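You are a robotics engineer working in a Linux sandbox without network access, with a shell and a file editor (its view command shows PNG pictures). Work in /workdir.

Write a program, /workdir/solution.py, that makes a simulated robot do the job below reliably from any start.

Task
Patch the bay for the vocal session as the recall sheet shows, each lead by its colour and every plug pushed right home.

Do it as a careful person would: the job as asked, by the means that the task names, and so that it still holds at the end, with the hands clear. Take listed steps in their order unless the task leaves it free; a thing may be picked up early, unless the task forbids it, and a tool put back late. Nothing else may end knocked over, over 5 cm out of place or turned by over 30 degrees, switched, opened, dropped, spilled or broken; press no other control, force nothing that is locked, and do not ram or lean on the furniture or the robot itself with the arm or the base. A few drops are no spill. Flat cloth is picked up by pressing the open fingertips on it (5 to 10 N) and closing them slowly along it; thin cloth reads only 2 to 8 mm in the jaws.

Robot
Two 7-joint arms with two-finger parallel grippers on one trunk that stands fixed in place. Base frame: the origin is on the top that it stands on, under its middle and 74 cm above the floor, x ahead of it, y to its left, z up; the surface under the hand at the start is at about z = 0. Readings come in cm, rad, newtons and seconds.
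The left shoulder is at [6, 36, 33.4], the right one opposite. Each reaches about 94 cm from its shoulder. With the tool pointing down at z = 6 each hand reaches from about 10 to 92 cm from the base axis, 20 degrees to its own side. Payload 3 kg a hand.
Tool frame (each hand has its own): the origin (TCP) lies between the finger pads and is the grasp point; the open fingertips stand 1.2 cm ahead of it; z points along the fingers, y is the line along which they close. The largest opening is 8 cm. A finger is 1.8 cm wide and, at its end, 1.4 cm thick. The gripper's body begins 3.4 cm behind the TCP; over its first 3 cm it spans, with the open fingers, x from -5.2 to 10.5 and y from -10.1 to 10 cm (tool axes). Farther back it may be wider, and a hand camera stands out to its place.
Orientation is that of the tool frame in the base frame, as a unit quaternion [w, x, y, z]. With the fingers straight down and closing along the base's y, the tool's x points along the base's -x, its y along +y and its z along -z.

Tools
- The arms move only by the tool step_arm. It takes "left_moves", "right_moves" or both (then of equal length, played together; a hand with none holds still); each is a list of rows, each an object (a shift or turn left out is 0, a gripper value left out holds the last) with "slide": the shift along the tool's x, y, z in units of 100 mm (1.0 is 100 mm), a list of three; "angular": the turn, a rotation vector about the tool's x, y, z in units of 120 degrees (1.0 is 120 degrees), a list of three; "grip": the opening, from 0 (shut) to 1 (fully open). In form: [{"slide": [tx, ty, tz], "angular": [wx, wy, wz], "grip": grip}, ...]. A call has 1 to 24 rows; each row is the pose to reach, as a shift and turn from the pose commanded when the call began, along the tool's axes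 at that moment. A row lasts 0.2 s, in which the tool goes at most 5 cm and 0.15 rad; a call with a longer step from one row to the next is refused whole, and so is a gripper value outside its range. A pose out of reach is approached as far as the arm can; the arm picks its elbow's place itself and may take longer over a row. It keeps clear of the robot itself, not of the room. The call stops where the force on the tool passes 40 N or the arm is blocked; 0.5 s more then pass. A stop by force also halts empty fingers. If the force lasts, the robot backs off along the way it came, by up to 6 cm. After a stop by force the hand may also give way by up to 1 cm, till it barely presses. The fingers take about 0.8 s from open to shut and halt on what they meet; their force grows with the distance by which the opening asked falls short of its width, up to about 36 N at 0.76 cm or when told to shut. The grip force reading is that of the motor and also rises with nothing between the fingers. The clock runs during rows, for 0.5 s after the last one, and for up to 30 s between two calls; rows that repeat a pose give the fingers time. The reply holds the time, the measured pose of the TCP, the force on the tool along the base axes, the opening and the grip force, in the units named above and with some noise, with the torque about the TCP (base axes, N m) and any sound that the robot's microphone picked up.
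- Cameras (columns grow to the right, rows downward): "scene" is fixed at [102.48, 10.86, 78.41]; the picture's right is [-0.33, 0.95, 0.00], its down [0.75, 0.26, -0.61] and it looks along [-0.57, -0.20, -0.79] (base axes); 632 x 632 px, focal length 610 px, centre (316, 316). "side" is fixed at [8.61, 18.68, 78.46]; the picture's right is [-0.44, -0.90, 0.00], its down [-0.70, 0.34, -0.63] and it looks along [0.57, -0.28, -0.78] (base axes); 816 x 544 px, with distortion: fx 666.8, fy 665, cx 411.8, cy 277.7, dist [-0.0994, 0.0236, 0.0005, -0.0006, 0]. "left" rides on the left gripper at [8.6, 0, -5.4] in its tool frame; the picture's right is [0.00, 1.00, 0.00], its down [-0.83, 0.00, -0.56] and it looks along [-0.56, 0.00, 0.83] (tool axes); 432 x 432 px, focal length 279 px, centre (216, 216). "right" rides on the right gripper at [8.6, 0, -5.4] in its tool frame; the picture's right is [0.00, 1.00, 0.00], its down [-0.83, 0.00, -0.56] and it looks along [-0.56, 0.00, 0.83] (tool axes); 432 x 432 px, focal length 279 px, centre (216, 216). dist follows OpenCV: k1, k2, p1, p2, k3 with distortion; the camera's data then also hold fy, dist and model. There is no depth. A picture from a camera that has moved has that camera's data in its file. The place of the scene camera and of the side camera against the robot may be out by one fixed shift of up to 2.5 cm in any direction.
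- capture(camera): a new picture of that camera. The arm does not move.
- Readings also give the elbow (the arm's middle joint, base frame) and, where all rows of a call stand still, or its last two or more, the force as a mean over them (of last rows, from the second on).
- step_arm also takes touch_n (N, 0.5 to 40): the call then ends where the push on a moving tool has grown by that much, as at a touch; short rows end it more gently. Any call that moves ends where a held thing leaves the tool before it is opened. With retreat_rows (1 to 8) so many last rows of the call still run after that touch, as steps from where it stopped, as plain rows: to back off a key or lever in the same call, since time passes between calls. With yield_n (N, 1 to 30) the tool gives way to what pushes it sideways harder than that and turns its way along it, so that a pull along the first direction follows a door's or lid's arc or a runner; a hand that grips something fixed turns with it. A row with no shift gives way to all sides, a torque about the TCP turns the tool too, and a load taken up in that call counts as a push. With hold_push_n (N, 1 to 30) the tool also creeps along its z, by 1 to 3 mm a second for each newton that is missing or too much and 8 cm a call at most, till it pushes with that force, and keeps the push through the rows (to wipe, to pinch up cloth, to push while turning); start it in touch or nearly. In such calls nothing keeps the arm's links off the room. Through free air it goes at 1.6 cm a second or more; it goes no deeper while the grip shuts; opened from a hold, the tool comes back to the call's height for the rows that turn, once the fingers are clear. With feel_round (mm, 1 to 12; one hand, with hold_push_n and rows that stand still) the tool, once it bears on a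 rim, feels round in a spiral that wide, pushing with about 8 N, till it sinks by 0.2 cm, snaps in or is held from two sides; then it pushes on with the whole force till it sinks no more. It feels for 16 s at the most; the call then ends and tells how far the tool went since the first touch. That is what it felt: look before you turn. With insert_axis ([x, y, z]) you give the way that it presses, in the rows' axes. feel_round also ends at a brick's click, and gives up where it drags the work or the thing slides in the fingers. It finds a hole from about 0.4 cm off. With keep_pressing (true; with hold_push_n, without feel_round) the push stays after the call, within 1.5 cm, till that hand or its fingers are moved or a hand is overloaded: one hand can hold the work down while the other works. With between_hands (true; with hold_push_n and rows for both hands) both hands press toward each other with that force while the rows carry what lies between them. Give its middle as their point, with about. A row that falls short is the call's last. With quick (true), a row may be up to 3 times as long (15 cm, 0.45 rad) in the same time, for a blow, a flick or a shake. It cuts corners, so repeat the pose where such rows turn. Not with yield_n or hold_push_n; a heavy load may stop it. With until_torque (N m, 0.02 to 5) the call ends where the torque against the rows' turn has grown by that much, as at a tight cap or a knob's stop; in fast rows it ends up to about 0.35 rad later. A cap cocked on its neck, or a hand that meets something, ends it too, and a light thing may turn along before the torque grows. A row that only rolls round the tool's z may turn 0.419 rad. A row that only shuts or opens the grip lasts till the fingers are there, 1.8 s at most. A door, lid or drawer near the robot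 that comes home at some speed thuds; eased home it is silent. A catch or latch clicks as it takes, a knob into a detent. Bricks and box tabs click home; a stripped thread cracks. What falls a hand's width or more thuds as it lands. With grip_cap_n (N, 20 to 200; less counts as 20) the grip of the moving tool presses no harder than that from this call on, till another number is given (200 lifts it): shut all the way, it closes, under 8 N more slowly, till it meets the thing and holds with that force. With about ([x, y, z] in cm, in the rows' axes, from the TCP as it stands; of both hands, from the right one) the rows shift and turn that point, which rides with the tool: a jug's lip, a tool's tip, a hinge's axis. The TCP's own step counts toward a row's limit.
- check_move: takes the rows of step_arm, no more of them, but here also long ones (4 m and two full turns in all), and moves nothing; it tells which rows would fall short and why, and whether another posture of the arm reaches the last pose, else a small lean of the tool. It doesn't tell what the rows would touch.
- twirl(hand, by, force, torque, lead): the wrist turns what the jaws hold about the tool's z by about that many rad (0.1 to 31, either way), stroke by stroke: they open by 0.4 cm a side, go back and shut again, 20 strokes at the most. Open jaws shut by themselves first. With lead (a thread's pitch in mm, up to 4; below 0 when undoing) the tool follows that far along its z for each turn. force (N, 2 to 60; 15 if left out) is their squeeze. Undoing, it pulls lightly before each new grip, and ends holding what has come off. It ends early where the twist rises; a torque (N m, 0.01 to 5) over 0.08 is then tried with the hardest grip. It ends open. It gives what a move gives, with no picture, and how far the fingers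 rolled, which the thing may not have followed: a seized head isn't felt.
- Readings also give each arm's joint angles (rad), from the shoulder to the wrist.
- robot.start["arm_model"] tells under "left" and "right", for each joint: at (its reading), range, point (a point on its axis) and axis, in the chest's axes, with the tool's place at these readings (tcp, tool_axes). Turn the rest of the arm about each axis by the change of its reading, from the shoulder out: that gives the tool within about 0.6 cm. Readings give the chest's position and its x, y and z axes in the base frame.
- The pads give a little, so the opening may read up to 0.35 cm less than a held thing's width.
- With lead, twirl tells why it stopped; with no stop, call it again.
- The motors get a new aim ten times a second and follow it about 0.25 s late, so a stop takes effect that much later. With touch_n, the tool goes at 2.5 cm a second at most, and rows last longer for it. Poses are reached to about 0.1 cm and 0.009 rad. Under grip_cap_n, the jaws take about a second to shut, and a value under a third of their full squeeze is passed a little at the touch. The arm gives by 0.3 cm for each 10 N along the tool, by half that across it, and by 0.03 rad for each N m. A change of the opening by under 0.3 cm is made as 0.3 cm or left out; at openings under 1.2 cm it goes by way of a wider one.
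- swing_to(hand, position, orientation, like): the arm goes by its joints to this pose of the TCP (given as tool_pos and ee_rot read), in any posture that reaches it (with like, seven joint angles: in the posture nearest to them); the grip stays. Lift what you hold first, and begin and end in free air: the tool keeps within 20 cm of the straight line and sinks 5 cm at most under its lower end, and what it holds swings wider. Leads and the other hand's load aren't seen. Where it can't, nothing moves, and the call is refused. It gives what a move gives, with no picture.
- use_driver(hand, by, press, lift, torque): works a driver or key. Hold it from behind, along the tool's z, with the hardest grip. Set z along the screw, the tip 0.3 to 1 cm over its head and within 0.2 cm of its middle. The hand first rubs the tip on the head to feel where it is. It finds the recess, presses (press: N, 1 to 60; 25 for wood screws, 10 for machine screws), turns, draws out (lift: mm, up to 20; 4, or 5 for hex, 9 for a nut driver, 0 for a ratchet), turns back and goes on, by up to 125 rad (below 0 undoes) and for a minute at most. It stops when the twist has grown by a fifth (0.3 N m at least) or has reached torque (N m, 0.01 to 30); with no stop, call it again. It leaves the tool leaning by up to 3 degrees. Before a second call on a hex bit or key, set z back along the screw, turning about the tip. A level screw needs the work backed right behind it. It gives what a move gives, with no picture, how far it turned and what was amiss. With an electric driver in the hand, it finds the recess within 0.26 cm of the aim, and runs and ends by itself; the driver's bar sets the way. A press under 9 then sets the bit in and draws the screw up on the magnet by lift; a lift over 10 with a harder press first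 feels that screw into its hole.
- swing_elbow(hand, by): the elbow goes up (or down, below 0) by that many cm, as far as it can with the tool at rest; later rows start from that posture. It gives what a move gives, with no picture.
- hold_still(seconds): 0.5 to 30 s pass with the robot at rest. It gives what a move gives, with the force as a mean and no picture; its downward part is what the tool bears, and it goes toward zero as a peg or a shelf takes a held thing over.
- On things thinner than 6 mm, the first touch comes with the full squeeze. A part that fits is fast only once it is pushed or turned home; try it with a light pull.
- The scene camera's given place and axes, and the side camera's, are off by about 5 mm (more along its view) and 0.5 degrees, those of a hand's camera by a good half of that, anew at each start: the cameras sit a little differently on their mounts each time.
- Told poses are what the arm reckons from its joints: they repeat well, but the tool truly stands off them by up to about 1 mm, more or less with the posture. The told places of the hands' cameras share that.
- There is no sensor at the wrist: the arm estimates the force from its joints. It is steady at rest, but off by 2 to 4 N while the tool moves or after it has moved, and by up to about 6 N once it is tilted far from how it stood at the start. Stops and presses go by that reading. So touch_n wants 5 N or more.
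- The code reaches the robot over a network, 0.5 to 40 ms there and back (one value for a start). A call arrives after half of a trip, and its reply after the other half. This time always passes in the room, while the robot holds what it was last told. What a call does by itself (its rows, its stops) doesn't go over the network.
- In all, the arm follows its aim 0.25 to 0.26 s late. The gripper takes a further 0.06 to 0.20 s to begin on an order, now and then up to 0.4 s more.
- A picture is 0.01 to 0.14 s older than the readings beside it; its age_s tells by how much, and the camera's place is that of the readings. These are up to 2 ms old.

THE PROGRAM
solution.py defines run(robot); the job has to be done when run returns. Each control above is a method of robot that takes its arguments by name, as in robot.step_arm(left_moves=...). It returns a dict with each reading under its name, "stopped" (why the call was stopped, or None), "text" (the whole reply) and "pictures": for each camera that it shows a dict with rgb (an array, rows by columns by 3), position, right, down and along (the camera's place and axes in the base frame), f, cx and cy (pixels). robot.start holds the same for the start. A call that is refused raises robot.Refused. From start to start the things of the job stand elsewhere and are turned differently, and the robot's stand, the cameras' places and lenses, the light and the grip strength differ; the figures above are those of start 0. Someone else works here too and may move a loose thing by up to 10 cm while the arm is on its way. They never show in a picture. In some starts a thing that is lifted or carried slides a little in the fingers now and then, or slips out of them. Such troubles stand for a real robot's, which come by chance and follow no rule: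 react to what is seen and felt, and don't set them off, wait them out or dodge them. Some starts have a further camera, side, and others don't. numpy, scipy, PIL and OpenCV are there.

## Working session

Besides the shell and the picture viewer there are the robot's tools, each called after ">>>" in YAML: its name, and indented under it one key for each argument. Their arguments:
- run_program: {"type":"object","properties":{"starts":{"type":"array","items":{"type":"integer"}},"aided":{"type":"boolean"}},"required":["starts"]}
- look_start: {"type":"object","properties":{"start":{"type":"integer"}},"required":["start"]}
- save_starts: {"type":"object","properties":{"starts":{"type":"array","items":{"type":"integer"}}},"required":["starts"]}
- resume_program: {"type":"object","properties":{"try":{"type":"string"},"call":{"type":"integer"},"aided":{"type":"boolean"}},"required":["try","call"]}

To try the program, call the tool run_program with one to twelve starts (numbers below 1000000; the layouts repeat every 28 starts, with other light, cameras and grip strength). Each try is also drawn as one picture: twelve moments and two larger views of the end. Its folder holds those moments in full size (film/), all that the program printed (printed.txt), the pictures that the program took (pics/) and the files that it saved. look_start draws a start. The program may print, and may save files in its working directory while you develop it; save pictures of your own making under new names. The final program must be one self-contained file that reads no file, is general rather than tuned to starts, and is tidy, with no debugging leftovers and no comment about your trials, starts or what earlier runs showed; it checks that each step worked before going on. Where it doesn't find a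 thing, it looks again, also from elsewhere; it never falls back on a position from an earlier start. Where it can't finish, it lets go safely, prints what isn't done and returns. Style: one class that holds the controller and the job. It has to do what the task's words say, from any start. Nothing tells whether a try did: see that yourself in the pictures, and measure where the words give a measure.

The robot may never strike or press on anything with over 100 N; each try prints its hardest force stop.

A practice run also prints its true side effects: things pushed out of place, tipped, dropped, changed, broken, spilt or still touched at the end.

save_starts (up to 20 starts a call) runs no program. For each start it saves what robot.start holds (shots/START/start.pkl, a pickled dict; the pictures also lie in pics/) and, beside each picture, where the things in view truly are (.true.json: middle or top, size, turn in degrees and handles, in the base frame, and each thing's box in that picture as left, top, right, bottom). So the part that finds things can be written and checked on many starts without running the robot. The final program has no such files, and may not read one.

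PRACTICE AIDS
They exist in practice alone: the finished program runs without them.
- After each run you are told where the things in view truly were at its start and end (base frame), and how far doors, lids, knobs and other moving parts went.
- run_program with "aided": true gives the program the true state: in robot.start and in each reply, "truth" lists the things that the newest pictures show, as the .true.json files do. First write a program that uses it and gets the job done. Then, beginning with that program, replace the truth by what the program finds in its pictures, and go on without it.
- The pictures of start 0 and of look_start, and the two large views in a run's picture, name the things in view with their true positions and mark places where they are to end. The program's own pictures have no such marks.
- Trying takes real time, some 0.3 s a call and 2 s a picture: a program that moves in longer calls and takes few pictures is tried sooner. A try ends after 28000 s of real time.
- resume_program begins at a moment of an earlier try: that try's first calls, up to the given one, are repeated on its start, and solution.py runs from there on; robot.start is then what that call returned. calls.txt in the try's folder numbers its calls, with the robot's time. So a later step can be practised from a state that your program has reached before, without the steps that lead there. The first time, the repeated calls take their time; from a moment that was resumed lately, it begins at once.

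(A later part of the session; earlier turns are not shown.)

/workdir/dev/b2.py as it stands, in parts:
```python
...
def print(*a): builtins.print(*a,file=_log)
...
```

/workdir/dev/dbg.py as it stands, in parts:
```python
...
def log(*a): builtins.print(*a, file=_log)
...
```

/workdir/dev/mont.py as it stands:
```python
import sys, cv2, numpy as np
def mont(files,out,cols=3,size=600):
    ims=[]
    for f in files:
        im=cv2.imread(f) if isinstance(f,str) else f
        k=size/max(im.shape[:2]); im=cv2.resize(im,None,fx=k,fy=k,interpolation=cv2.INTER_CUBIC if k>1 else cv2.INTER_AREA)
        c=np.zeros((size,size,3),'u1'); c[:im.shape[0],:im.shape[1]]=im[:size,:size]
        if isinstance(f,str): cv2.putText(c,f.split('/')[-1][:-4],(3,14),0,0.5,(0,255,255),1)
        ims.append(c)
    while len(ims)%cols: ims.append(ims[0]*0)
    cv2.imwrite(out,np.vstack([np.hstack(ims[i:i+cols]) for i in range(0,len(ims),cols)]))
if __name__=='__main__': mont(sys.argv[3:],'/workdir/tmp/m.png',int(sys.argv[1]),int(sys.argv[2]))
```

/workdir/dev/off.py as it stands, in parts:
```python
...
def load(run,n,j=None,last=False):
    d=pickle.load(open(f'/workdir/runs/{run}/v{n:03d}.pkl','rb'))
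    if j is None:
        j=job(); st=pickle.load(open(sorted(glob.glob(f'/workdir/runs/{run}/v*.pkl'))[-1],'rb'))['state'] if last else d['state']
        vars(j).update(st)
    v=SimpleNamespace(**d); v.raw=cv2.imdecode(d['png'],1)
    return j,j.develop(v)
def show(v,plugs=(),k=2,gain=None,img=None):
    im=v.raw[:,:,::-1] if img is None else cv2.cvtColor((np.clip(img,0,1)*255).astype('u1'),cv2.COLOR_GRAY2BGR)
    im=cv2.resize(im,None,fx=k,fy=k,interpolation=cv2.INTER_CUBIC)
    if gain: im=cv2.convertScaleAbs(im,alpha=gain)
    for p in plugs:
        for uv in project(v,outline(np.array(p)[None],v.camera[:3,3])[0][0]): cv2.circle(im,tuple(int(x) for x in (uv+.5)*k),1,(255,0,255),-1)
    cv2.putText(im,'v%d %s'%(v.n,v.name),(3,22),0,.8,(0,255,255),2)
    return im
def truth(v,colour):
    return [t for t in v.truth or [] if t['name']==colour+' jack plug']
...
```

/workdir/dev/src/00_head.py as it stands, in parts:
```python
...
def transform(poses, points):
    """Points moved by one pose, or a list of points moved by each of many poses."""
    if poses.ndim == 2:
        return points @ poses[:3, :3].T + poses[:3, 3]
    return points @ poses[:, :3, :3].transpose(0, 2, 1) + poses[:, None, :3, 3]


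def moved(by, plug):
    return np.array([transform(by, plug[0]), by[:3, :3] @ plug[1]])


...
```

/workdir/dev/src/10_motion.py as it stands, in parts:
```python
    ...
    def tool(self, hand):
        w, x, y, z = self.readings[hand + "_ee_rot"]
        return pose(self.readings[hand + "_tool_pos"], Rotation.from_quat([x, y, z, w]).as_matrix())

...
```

View /workdir/tmp/m.png

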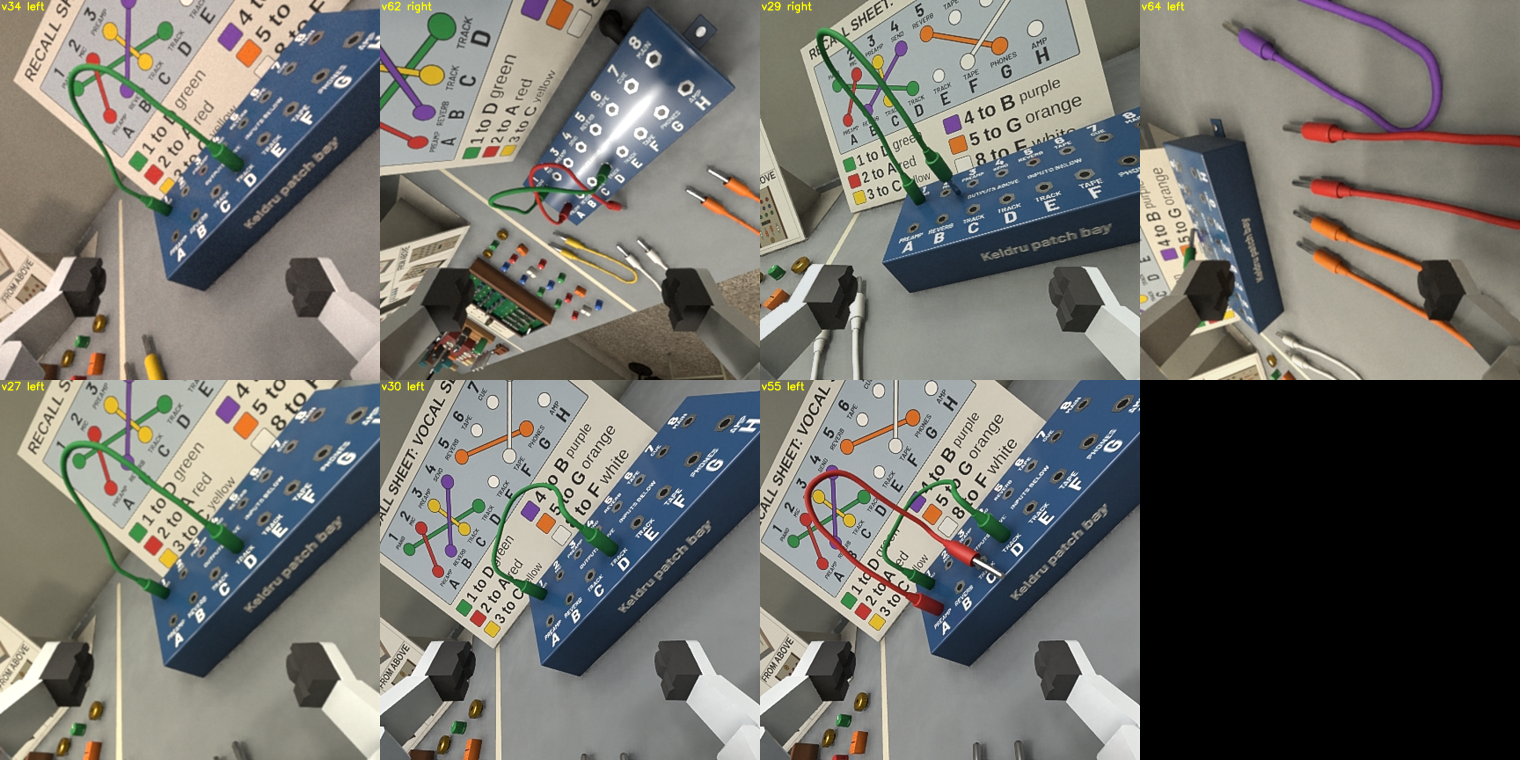

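```bash
cd /workdir/dev; nproc; cat > h1.py <<'E'
from off import *
import re,ast
def cases(pat):
    for f in sorted(glob.glob(f'../runs/{pat}/log.txt')):
        L=open(f).read().split('\n')
        for i,l in enumerate(L):
            m=re.match(r'< held_plug \((\w+), (\w+), (\[\[.*?\]\])\) -> (\[\[.*?\]\])',l)
            if m and L[i-2].startswith('> carry'):
                j,v=load(f.split('/')[2],int(L[i-1].split()[1][1:]))
                yield f.split('/')[2],j,v,m[1],m[2],np.array(ast.literal_eval(m[3])),np.array(ast.literal_eval(m[4]))
def true_held(v,c):
    T=truth(v,c)
    if not T: return None
    t=min(T,key=lambda t:norm(t['centre']-v.tool[:3,3])); a=np.radians(np.arange(10,80,.25)); ax=np.column_stack([-np.sin(a),0*a,-np.cos(a)])
    tl=np.degrees(np.arccos((ax@v.tool[:3,:3].T)[:,2])); k=np.argmin(abs(tl-t['tilt'])+.03*abs(np.degrees(a)-43))
    return np.array([transform(inv(v.tool),np.array(t['centre']))-.3*ax[k],ax[k]])
pitch=lambda h:np.degrees(np.arctan2(-h[1,0],-h[1,2]))
if __name__=='__main__':
  ims=[]
  for run,j,v,c,h,prior,est in cases('015_*'):
    t=true_held(v,c)
    if t is not None and abs(pitch(prior)-45)>1.5:
        tip=lambda p:p[0]-3*p[1]
        print(run[9:],v.n,c[0],'prior %.0f est %.0f true %.0f'%(pitch(prior),pitch(est),pitch(t)),'tip err',(tip(est)-tip(t)),'sh',t[0])
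    if t is None or abs(pitch(prior)-45)>1.5:
        ims.append(show(v,[moved(v.tool,est)],k=3,gain=min(2.5,150/np.median(v.raw)))[450:1200,480:820])
  cv2.imwrite('/workdir/tmp/m.png',cv2.resize(np.hstack(ims[:8]),None,fx=.65,fy=.65,interpolation=cv2.INTER_AREA))
E
python3 h1.py
```

```text
2
15 29 g prior 33 est 45 true 42 tip err [ 0.22 -0.03  0.03] sh [ 0.98 -0.    2.28]
15 77 r prior 33 est 33 true 36 tip err [-0.04  0.03  0.3 ] sh [0.8  0.03 2.1 ]
15 113 y prior 29 est 52 true 44 tip err [ 0.43  0.06 -0.27] sh [1.26 0.05 2.61]
15 132 y prior 33 est 36 true 40 tip err [-0.23  0.02  0.21] sh [ 0.76 -0.1   2.25]
15 175 p prior 51 est 45 true 51 tip err [-0.27 -0.08  0.37] sh [1.14 0.   1.97]
15 184 p prior 42 est 42 true 42 tip err [0.13 0.01 0.07] sh [0.7  0.04 2.06]
15 200 p prior 33 est 29 true 41 tip err [-0.75 -0.01  0.73] sh [ 0.57 -0.04  2.59]
15 233 o prior 33 est 41 true 42 tip err [-0.01 -0.01  0.21] sh [ 1.03 -0.01  2.29]
25 25 g prior 42 est 41 true 40 tip err [0.06 0.01 0.05] sh [ 0.78 -0.03  2.17]
25 87 r prior 33 est 32 true 42 tip err [-0.71  0.02  0.63] sh [ 1.11 -0.01  2.28]
25 103 r prior 33 est 31 true 34 tip err [-0.02  0.12  0.17] sh [ 0.88 -0.36  3.07]
25 137 y prior 29 est 40 true 38 tip err [0.13 0.05 0.06] sh [0.93 0.04 2.47]
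5 23 g prior 33 est 43 true 44 tip err [-0.09 -0.06  0.28] sh [1.21 0.07 2.29]
5 55 r prior 33 est 33 true 44 tip err [-0.79 -0.01  0.79] sh [1.17 0.06 2.24]
5 124 y prior 29 est 42 true 43 tip err [-0.03 -0.14  0.26] sh [1.15 0.12 2.43]
5 155 p prior 51 est 45 true 51 tip err [-0.24  0.05  0.47] sh [ 1.03 -0.04  1.84]
5 174 p prior 51 est 50 true 50 tip err [-0.19 -0.07  0.28] sh [1.13 0.06 1.84]
5 208 p prior 42 est 43 true 42 tip err [0.08 0.08 0.13] sh [0.75 0.05 2.16]
5 228 o prior 33 est 31 true 45 tip err [-0.98 -0.13  0.94] sh [1.22 0.01 2.16]
6 26 g prior 33 est 43 true 44 tip err [-0.07 -0.04  0.16] sh [1.18 0.01 2.38]
6 50 r prior 33 est 33 true 45 tip err [-0.93  0.04  0.87] sh [1.39 0.01 2.35]
6 81 y prior 29 est 29 true 42 tip err [-0.99 -0.04  0.76] sh [1.28 0.06 2.46]
6 103 p prior 51 est 44 true 51 tip err [-0.23 -0.01  0.46] sh [1.01 0.04 1.86]
6 111 p prior 29 est 44 true 42 tip err [ 0.01 -0.02  0.21] sh [1.26 0.07 2.37]
6 124 g prior 33 est 36 true 33 tip err [ 0.24 -0.02 -0.03] sh [ 0.93 -0.14  2.71]
6 131 g prior 42 est 42 true 44 tip err [-0.03 -0.02  0.11] sh [0.95 0.04 2.07]
6 173 o prior 33 est 43 true 44 tip err [-0.07 -0.05  0.2 ] sh [1.1  0.05 2.21]
```

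View /workdir/tmp/m.png

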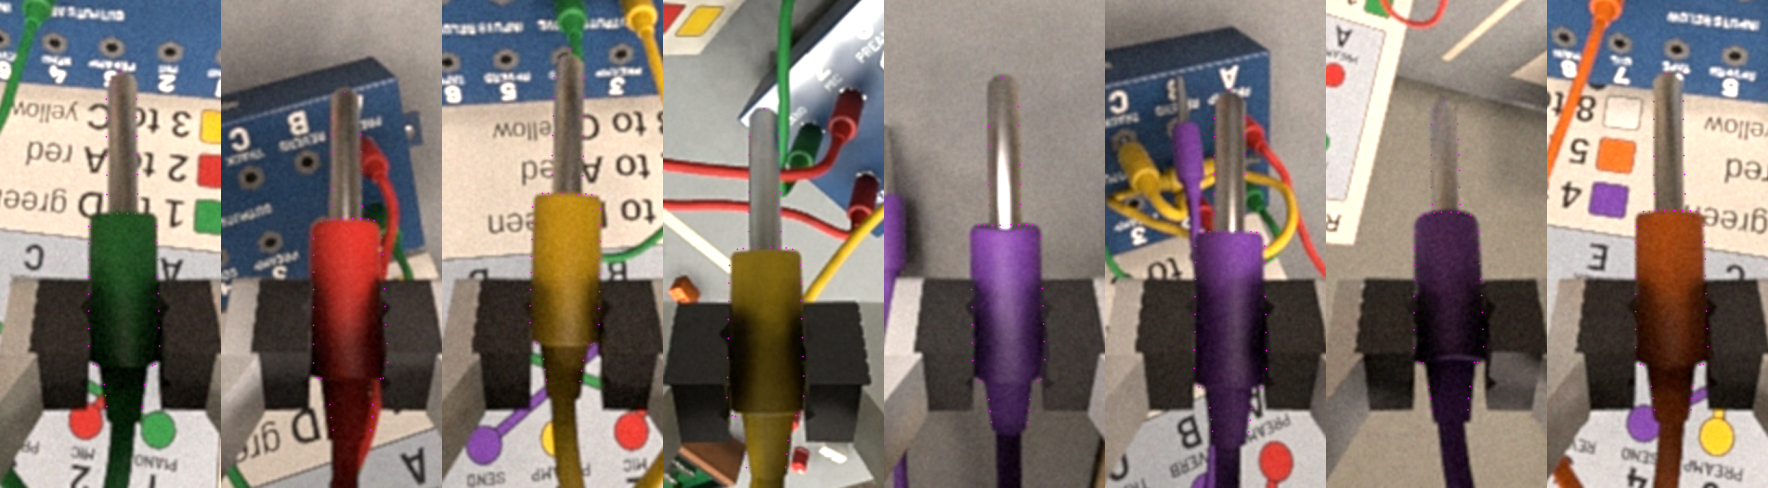

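```bash
cd /workdir/runs; for s in 5 6 15 25; do awk '/^> /{ctx=$2} /^< (held_plug|confirm|pick|choose_seat)/{ctx=ctx"/"$2; sub(/\/.*\//,"/",ctx)} /limit at ([5-9][0-9]) N/{match($0,/limit at [0-9]+/); printf "%s %s %s %s; ", $1,$3,substr($0,RSTART+9,2),ctx}' 015_start$s/log.txt; echo; done; grep -B3 "limit at 97" 015_start25/log.txt | cut -c1-200; grep -h "^!" 015*/log.txt | grep -v advance | sed -E 's/\(.*\)//' | cut -c1-120 | sort | uniq -c
```

```text
#464 step_ 60 insert/held_plug; #472 step_ 51 insert/held_plug; #923 swing 54 inspect; ! ([56.01, 54 inspect; #924 swing 64 inspect; ! ([56.01, 64 inspect; #925 swing 55 inspect; ! ([56.01, 55 inspect; #927 swing 62 inspect; ! ([56.01, 62 inspect; #931 swing 58 find; ! ([49.83, 58 find; #932 swing 55 find; ! ([49.83, 55 find; 
#497 step_ 63 recover; #498 swing 55 inspect; ! ([57.97, 55 inspect; #817 step_ 56 insert/held_plug; 
#78 step_ 66 insert/held_plug; #86 step_ 66 insert/held_plug; #184 step_ 63 insert/held_plug; #584 step_ 62 insert/held_plug; #588 step_ 56 insert/held_plug; #691 step_ 52 insert/held_plug; #815 swing 58 inspect; ! ([57.69, 58 inspect; 
#308 step_ 56 insert/held_plug; #522 step_ 97 insert/held_plug; #526 step_ 50 insert/held_plug; #530 step_ 86 insert/held_plug; #534 step_ 72 insert/held_plug; 
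   #519 t936 step_ l [56.71, -17.94, 6.89] F [-0.8, 0.6, 2.7] w 1.3 q [-0.1, 1.3, 1.0, 1.7, 0.7, 0.2, -2.1]  row 4 (left hand): it sank and bears again, or is held from two sides [[0.09, -0.14, -0.06]
   view v121 left
< held_plug (yellow, left, [[0.71, -0.04, 1.98], [-0.9, 0.01, -0.43]], (1, 2)) -> [[0.13, -0.0, 1.4], [-0.97, -0.0, -0.25]] 1.3s TRUE [([51.9, -14.3, 3.3], -5.0, 18), ([56.6, -18.9, 5.5], -1.0, 0)]
   #522 t938 step_ l [56.68, -17.91, 7.18] F [-0.7, 3.0, 0.7] w 1.35 q [-0.1, 1.3, 1.1, 1.7, 0.7, 0.2, -2.1] e tool passed its limit at 97 N (the readings are from after the stop) 
      4 !  carry failed: swing_to was refused: it found no way there; nothing moved
      2 !  carry failed: the plug cannot be set in as it is held
      4 !  confirm failed: the plug is no longer where it was seen
      2 !  held_plug failed: no plug is in the fingers
      2 !  insert failed: no plug is in the fingers
     24 !  insert failed: the plug would not go home
     10 !  look_at  no free way for the arm
      1 !  look_at  no hand can look from there
     18 !  look_at ; the commanded pose is now the measured one
      2 !  pick failed: no free way for the arm
      2 !  pick failed: no plug is in the fingers
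      1 !  pick failed: swing_to was refused: it found no way there; nothing moved
     18 !  pick failed: the fingers met something on the way to the plug
      4 !  pick failed: the plug is no longer where it was seen
      2 !  relay failed: no plug is in the fingers
      1 !  relay failed: the plug is no longer where it was seen
      2 !  release failed: the arm fell short
```

```bash
cd /workdir/runs; f(){ sed -E 's/, /,/g; s/e tool passed its limit//; s/\(the readings.*//' | grep -v -E "view v|< held" | cut -c1-175; }; grep -B5 -A1 "#923 " 015_start5/log.txt | f; echo; grep -B6 "#497 " 015_start6/log.txt | f; echo; grep -h -B3 "REFUSED" 015*/log.txt | f | sed -E 's/< choose_seat .*-> //'; grep -h -B2 "release failed" 015*/log.txt | f
```

```text
> recover () #920
   #921 t1596 step_ l [53.19,-22.16,8.0] F [-2.3,3.8,0.6] w 2.37 q [0.1,1.4,0.9,1.7,-0.5,-0.6,-0.8]  
   #922 t1597 step_ l [52.3,-20.35,9.24] F [1.6,-1.5,0.1] w 2.37 q [-0.0,1.4,1.0,1.9,-0.4,-0.5,-0.9]  at 40 N 
< recover  -> None 5.5s 
> inspect () #922
   #923 t1599 swing l [51.93,-20.42,8.79] F [2.0,-2.6,2.1] w 2.39 q [0.0,1.2,0.9,1.9,-0.3,-0.3,-0.9]  at 54 N 
!  look_at ([56.01,-20.63,6.07],20,30,24) stopped (left hand): the force on th at 54 N 

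!  insert failed: the plug would not go home
!  advance failed: the plug would not go home
> recover () #495
   #496 t888 step_ l [53.21,-22.18,7.78] F [-3.7,2.1,2.9] w 2.37 q [0.1,1.3,0.8,1.8,-0.4,-0.5,-0.7]  
   #497 t889 step_ l [52.09,-21.13,8.92] F [-2.5,-3.2,-0.4] w 2.37 q [0.1,1.3,0.8,1.8,-0.5,-0.5,-0.7]  at 63 N 

{cost:0.75,heading:-5,angles:[0.35,0.41,0.44,2.24,1.52,0.44,-2.35]} 0.0s TRUE [([49.2,-5.3,11.8],176.0
   REFUSED swing_to it found no way there; nothing moved
--
{cost:0.75,heading:-5,angles:[0.35,0.41,0.43,2.24,1.53,0.45,-2.36]} 0.0s TRUE [([50.4,-5.5,11.8],172.
   REFUSED swing_to it found no way there; nothing moved
--
{cost:0.75,heading:-5,angles:[0.35,0.41,0.44,2.24,1.53,0.44,-2.37]} 0.0s TRUE [([49.9,-5.5,11.7],158
   REFUSED swing_to it found no way there; nothing moved
--
{cost:0.76,heading:-5,angles:[0.35,0.41,0.43,2.24,1.52,0.45,-2.36]} 0.0s TRUE [([51.1,-6.1,11.7],154
   REFUSED swing_to it found no way there; nothing moved
--
{cost:5.31,heading:0,angles:[0.11,0.95,0.85,1.61,-1.09,1.84,-3.42]} 0.0s TRUE [([50.7,-9.0,0.7],139.0,
< choose_grasp (green,([[53.55,-18.98,5.0],[0.0,0.0,1.0]]),(1,3)) -> {cost:7.92,hand:left,plug:[[53.55,-18.98,5.0],[0.0,0.0,1.0]],slant:42,side:[-0.71,0.71,0.0],back:[-0.47,0.
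> pick (green,{cost:7.92,hand:left,plug:[[53.55,-18.98,5.0],[0.0,0.0,1.0]],slant:42,side:[-0.71,0.71,0.0],back:[-0.47,0.47,0.74],angles:[0.89,0.56,0.05,2.19,0.36,-0.36,-0.24]}
   REFUSED swing_to it found no way there; nothing moved
   #253 t406 step_ r [63.41,-23.01,7.27] F [-0.6,2.4,0.1] w 1.98 q [-0.2,0.9,0.6,1.5,-0.3,1.4,-2.8]  
   #254 t410 step_ r [72.75,-23.01,17.68] F [0.3,0.5,0.2] w 1.98 q [0.0,1.3,0.5,0.4,-0.3,2.0,-2.9]  
!  release failed: the arm fell short
--
   #114 t220 step_ r [63.58,-22.71,7.2] F [0.1,0.7,0.4] w 2.0 q [-0.2,1.1,0.7,1.2,-0.7,1.8,-3.1]  
   #115 t222 step_ r [68.76,-19.68,14.91] F [-0.7,1.6,0.2] w 2.0 q [0.2,1.3,0.6,0.4,-0.7,2.2,-3.3]  
!  release failed: the arm fell short
```

```bash
cd /workdir/runs; for s in 5 6 15 25; do awk '/^   #/{l=$0} /REFUSED/{print FILENAME, l}' 015_start$s/log.txt | cut -c1-150; done; for s in 5 6 15 25; do awk '/^   #/{l=$0} /^> pick/{match($0,/plug:.*slant:[0-9]+/); p=substr($0,RSTART,RLENGTH)} /pick failed: the fingers/{print p, substr(l,1,70)}' 015_start$s/log.txt | sed 's/, /,/g' | cut -c1-150 | awk 'NR%2' | head -4; done
```

```text
015_start6/log.txt    #582 t1047 swing l [59.79, -4.28, 9.69] F [-2.1, 3.0, -0.8] w 7.96 q [0.1, 0.8, 0.4, 1.9, 1.6, 0.8, 1.3]  
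015_start25/log.txt    #920 t1611 step_ l [49.31, -3.39, 12.59] F [-0.5, -0.8, -0.8] w 1.26 q [0.4, 0.4, 0.3, 2.2, 1.4, 0.5, 0.9]  
015_start25/log.txt    #963 t1668 step_ l [50.61, -3.64, 12.57] F [-1.6, -1.0, -0.2] w 1.26 q [0.4, 0.4, 0.3, 2.1, 1.3, 0.6, 0.9]  
015_start25/log.txt    #1005 t1724 step_ l [50.63, -3.85, 12.55] F [-0.2, -1.8, -1.6] w 1.26 q [0.4, 0.5, 0.2, 2.1, 1.1, 0.8, 0.9]  
015_start25/log.txt    #1047 t1780 step_ l [51.93, -4.4, 12.53] F [1.1, -3.2, -0.5] w 1.26 q [0.4, 0.5, 0.2, 2.0, 1.0, 0.9, 0.9]  
plug:[[56.64,-18.95,5.29],[0.0,0.0,1.0]],slant:42    #594 t939 step_ l [57.18,-18.08,7.58] F [-0.4,7.0,10.1] w 2.53 
plug:[[63.73,-6.18,0.73],[-0.12,0.98,0.13]],slant:42    #1164 t1995 step_ l [63.77,-4.05,2.81] F [-0.5,1.7,2.2] w 2.58 
plug:[[63.76,-6.21,0.69],[-0.13,0.99,0.0]],slant:45    #1244 t2114 step_ l [63.84,-3.81,2.81] F [-1.1,3.2,3.3] w 2.6 q
plug:[[63.76,-6.19,0.69],[-0.13,0.99,0.0]],slant:45    #1322 t2233 step_ l [63.79,-3.79,2.79] F [-1.3,4.3,1.7] w 2.6 q
plug:[[53.54,-23.18,5.34],[0.0,0.0,1.0]],slant:29    #614 t1089 step_ l [53.04,-22.84,8.42] F [-9.5,1.4,14.3] w 2.58
plug:[[62.86,-23.0,5.21],[0.0,0.0,1.0]],slant:29    #217 t352 step_ l [62.51,-21.91,9.65] F [-2.4,3.6,6.2] w 2.62 q
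plug:[[47.35,-18.82,5.21],[0.0,0.0,1.0]],slant:45    #1250 t2176 step_ l [48.79,-16.82,7.55] F [4.2,3.7,-2.2] w 2.62
plug:[[59.79,-18.93,6.91],[0.0,0.0,1.0]],slant:45    #792 t1430 step_ l [60.1,-17.83,9.9] F [-4.6,8.7,9.6] w 2.54 q 
plug:[[59.79,-18.93,6.97],[0.0,0.0,1.0]],slant:45    #852 t1515 step_ l [59.75,-17.65,9.87] F [-4.1,5.0,3.5] w 2.59 
plug:[[52.15,-13.68,3.08],[0.06,-0.37,0.93]],slant:33    #1186 t2016 step_ l [52.68,-12.99,6.07] F [-0.5,3.7,3.9] w 2.61
plug:[[46.23,-13.39,2.73],[0.45,-0.49,0.75]],slant:45    #1299 t2172 step_ l [47.62,-13.4,4.78] F [1.2,11.3,7.0] w 2.61 
```

```bash
cd /workdir/runs; grep -h "snap" 012_start0/log.txt 011_start84/log.txt | head -3 | cut -c1-400; grep -h -A3 "^feel" 011_start84/log.txt | head -5 | cut -c1-500
```

```text
feel cmd [ 53.56 -18.11   6.8 ] pos [53.56, -18.11, 6.8] F [-0.9 -0.2  1.5] plug [ 53.6 -18.9   5.4] 0 stopped in row 4 (left hand): it sank and bears again, or is held from two sides; the commanded pose is now the measured one 
time_s: 32.0
left_tool_pos: [53.56, -18.11, 6.8]
left_ee_rot: [0.28, 0.652, 0.648, -0.279]
--
```

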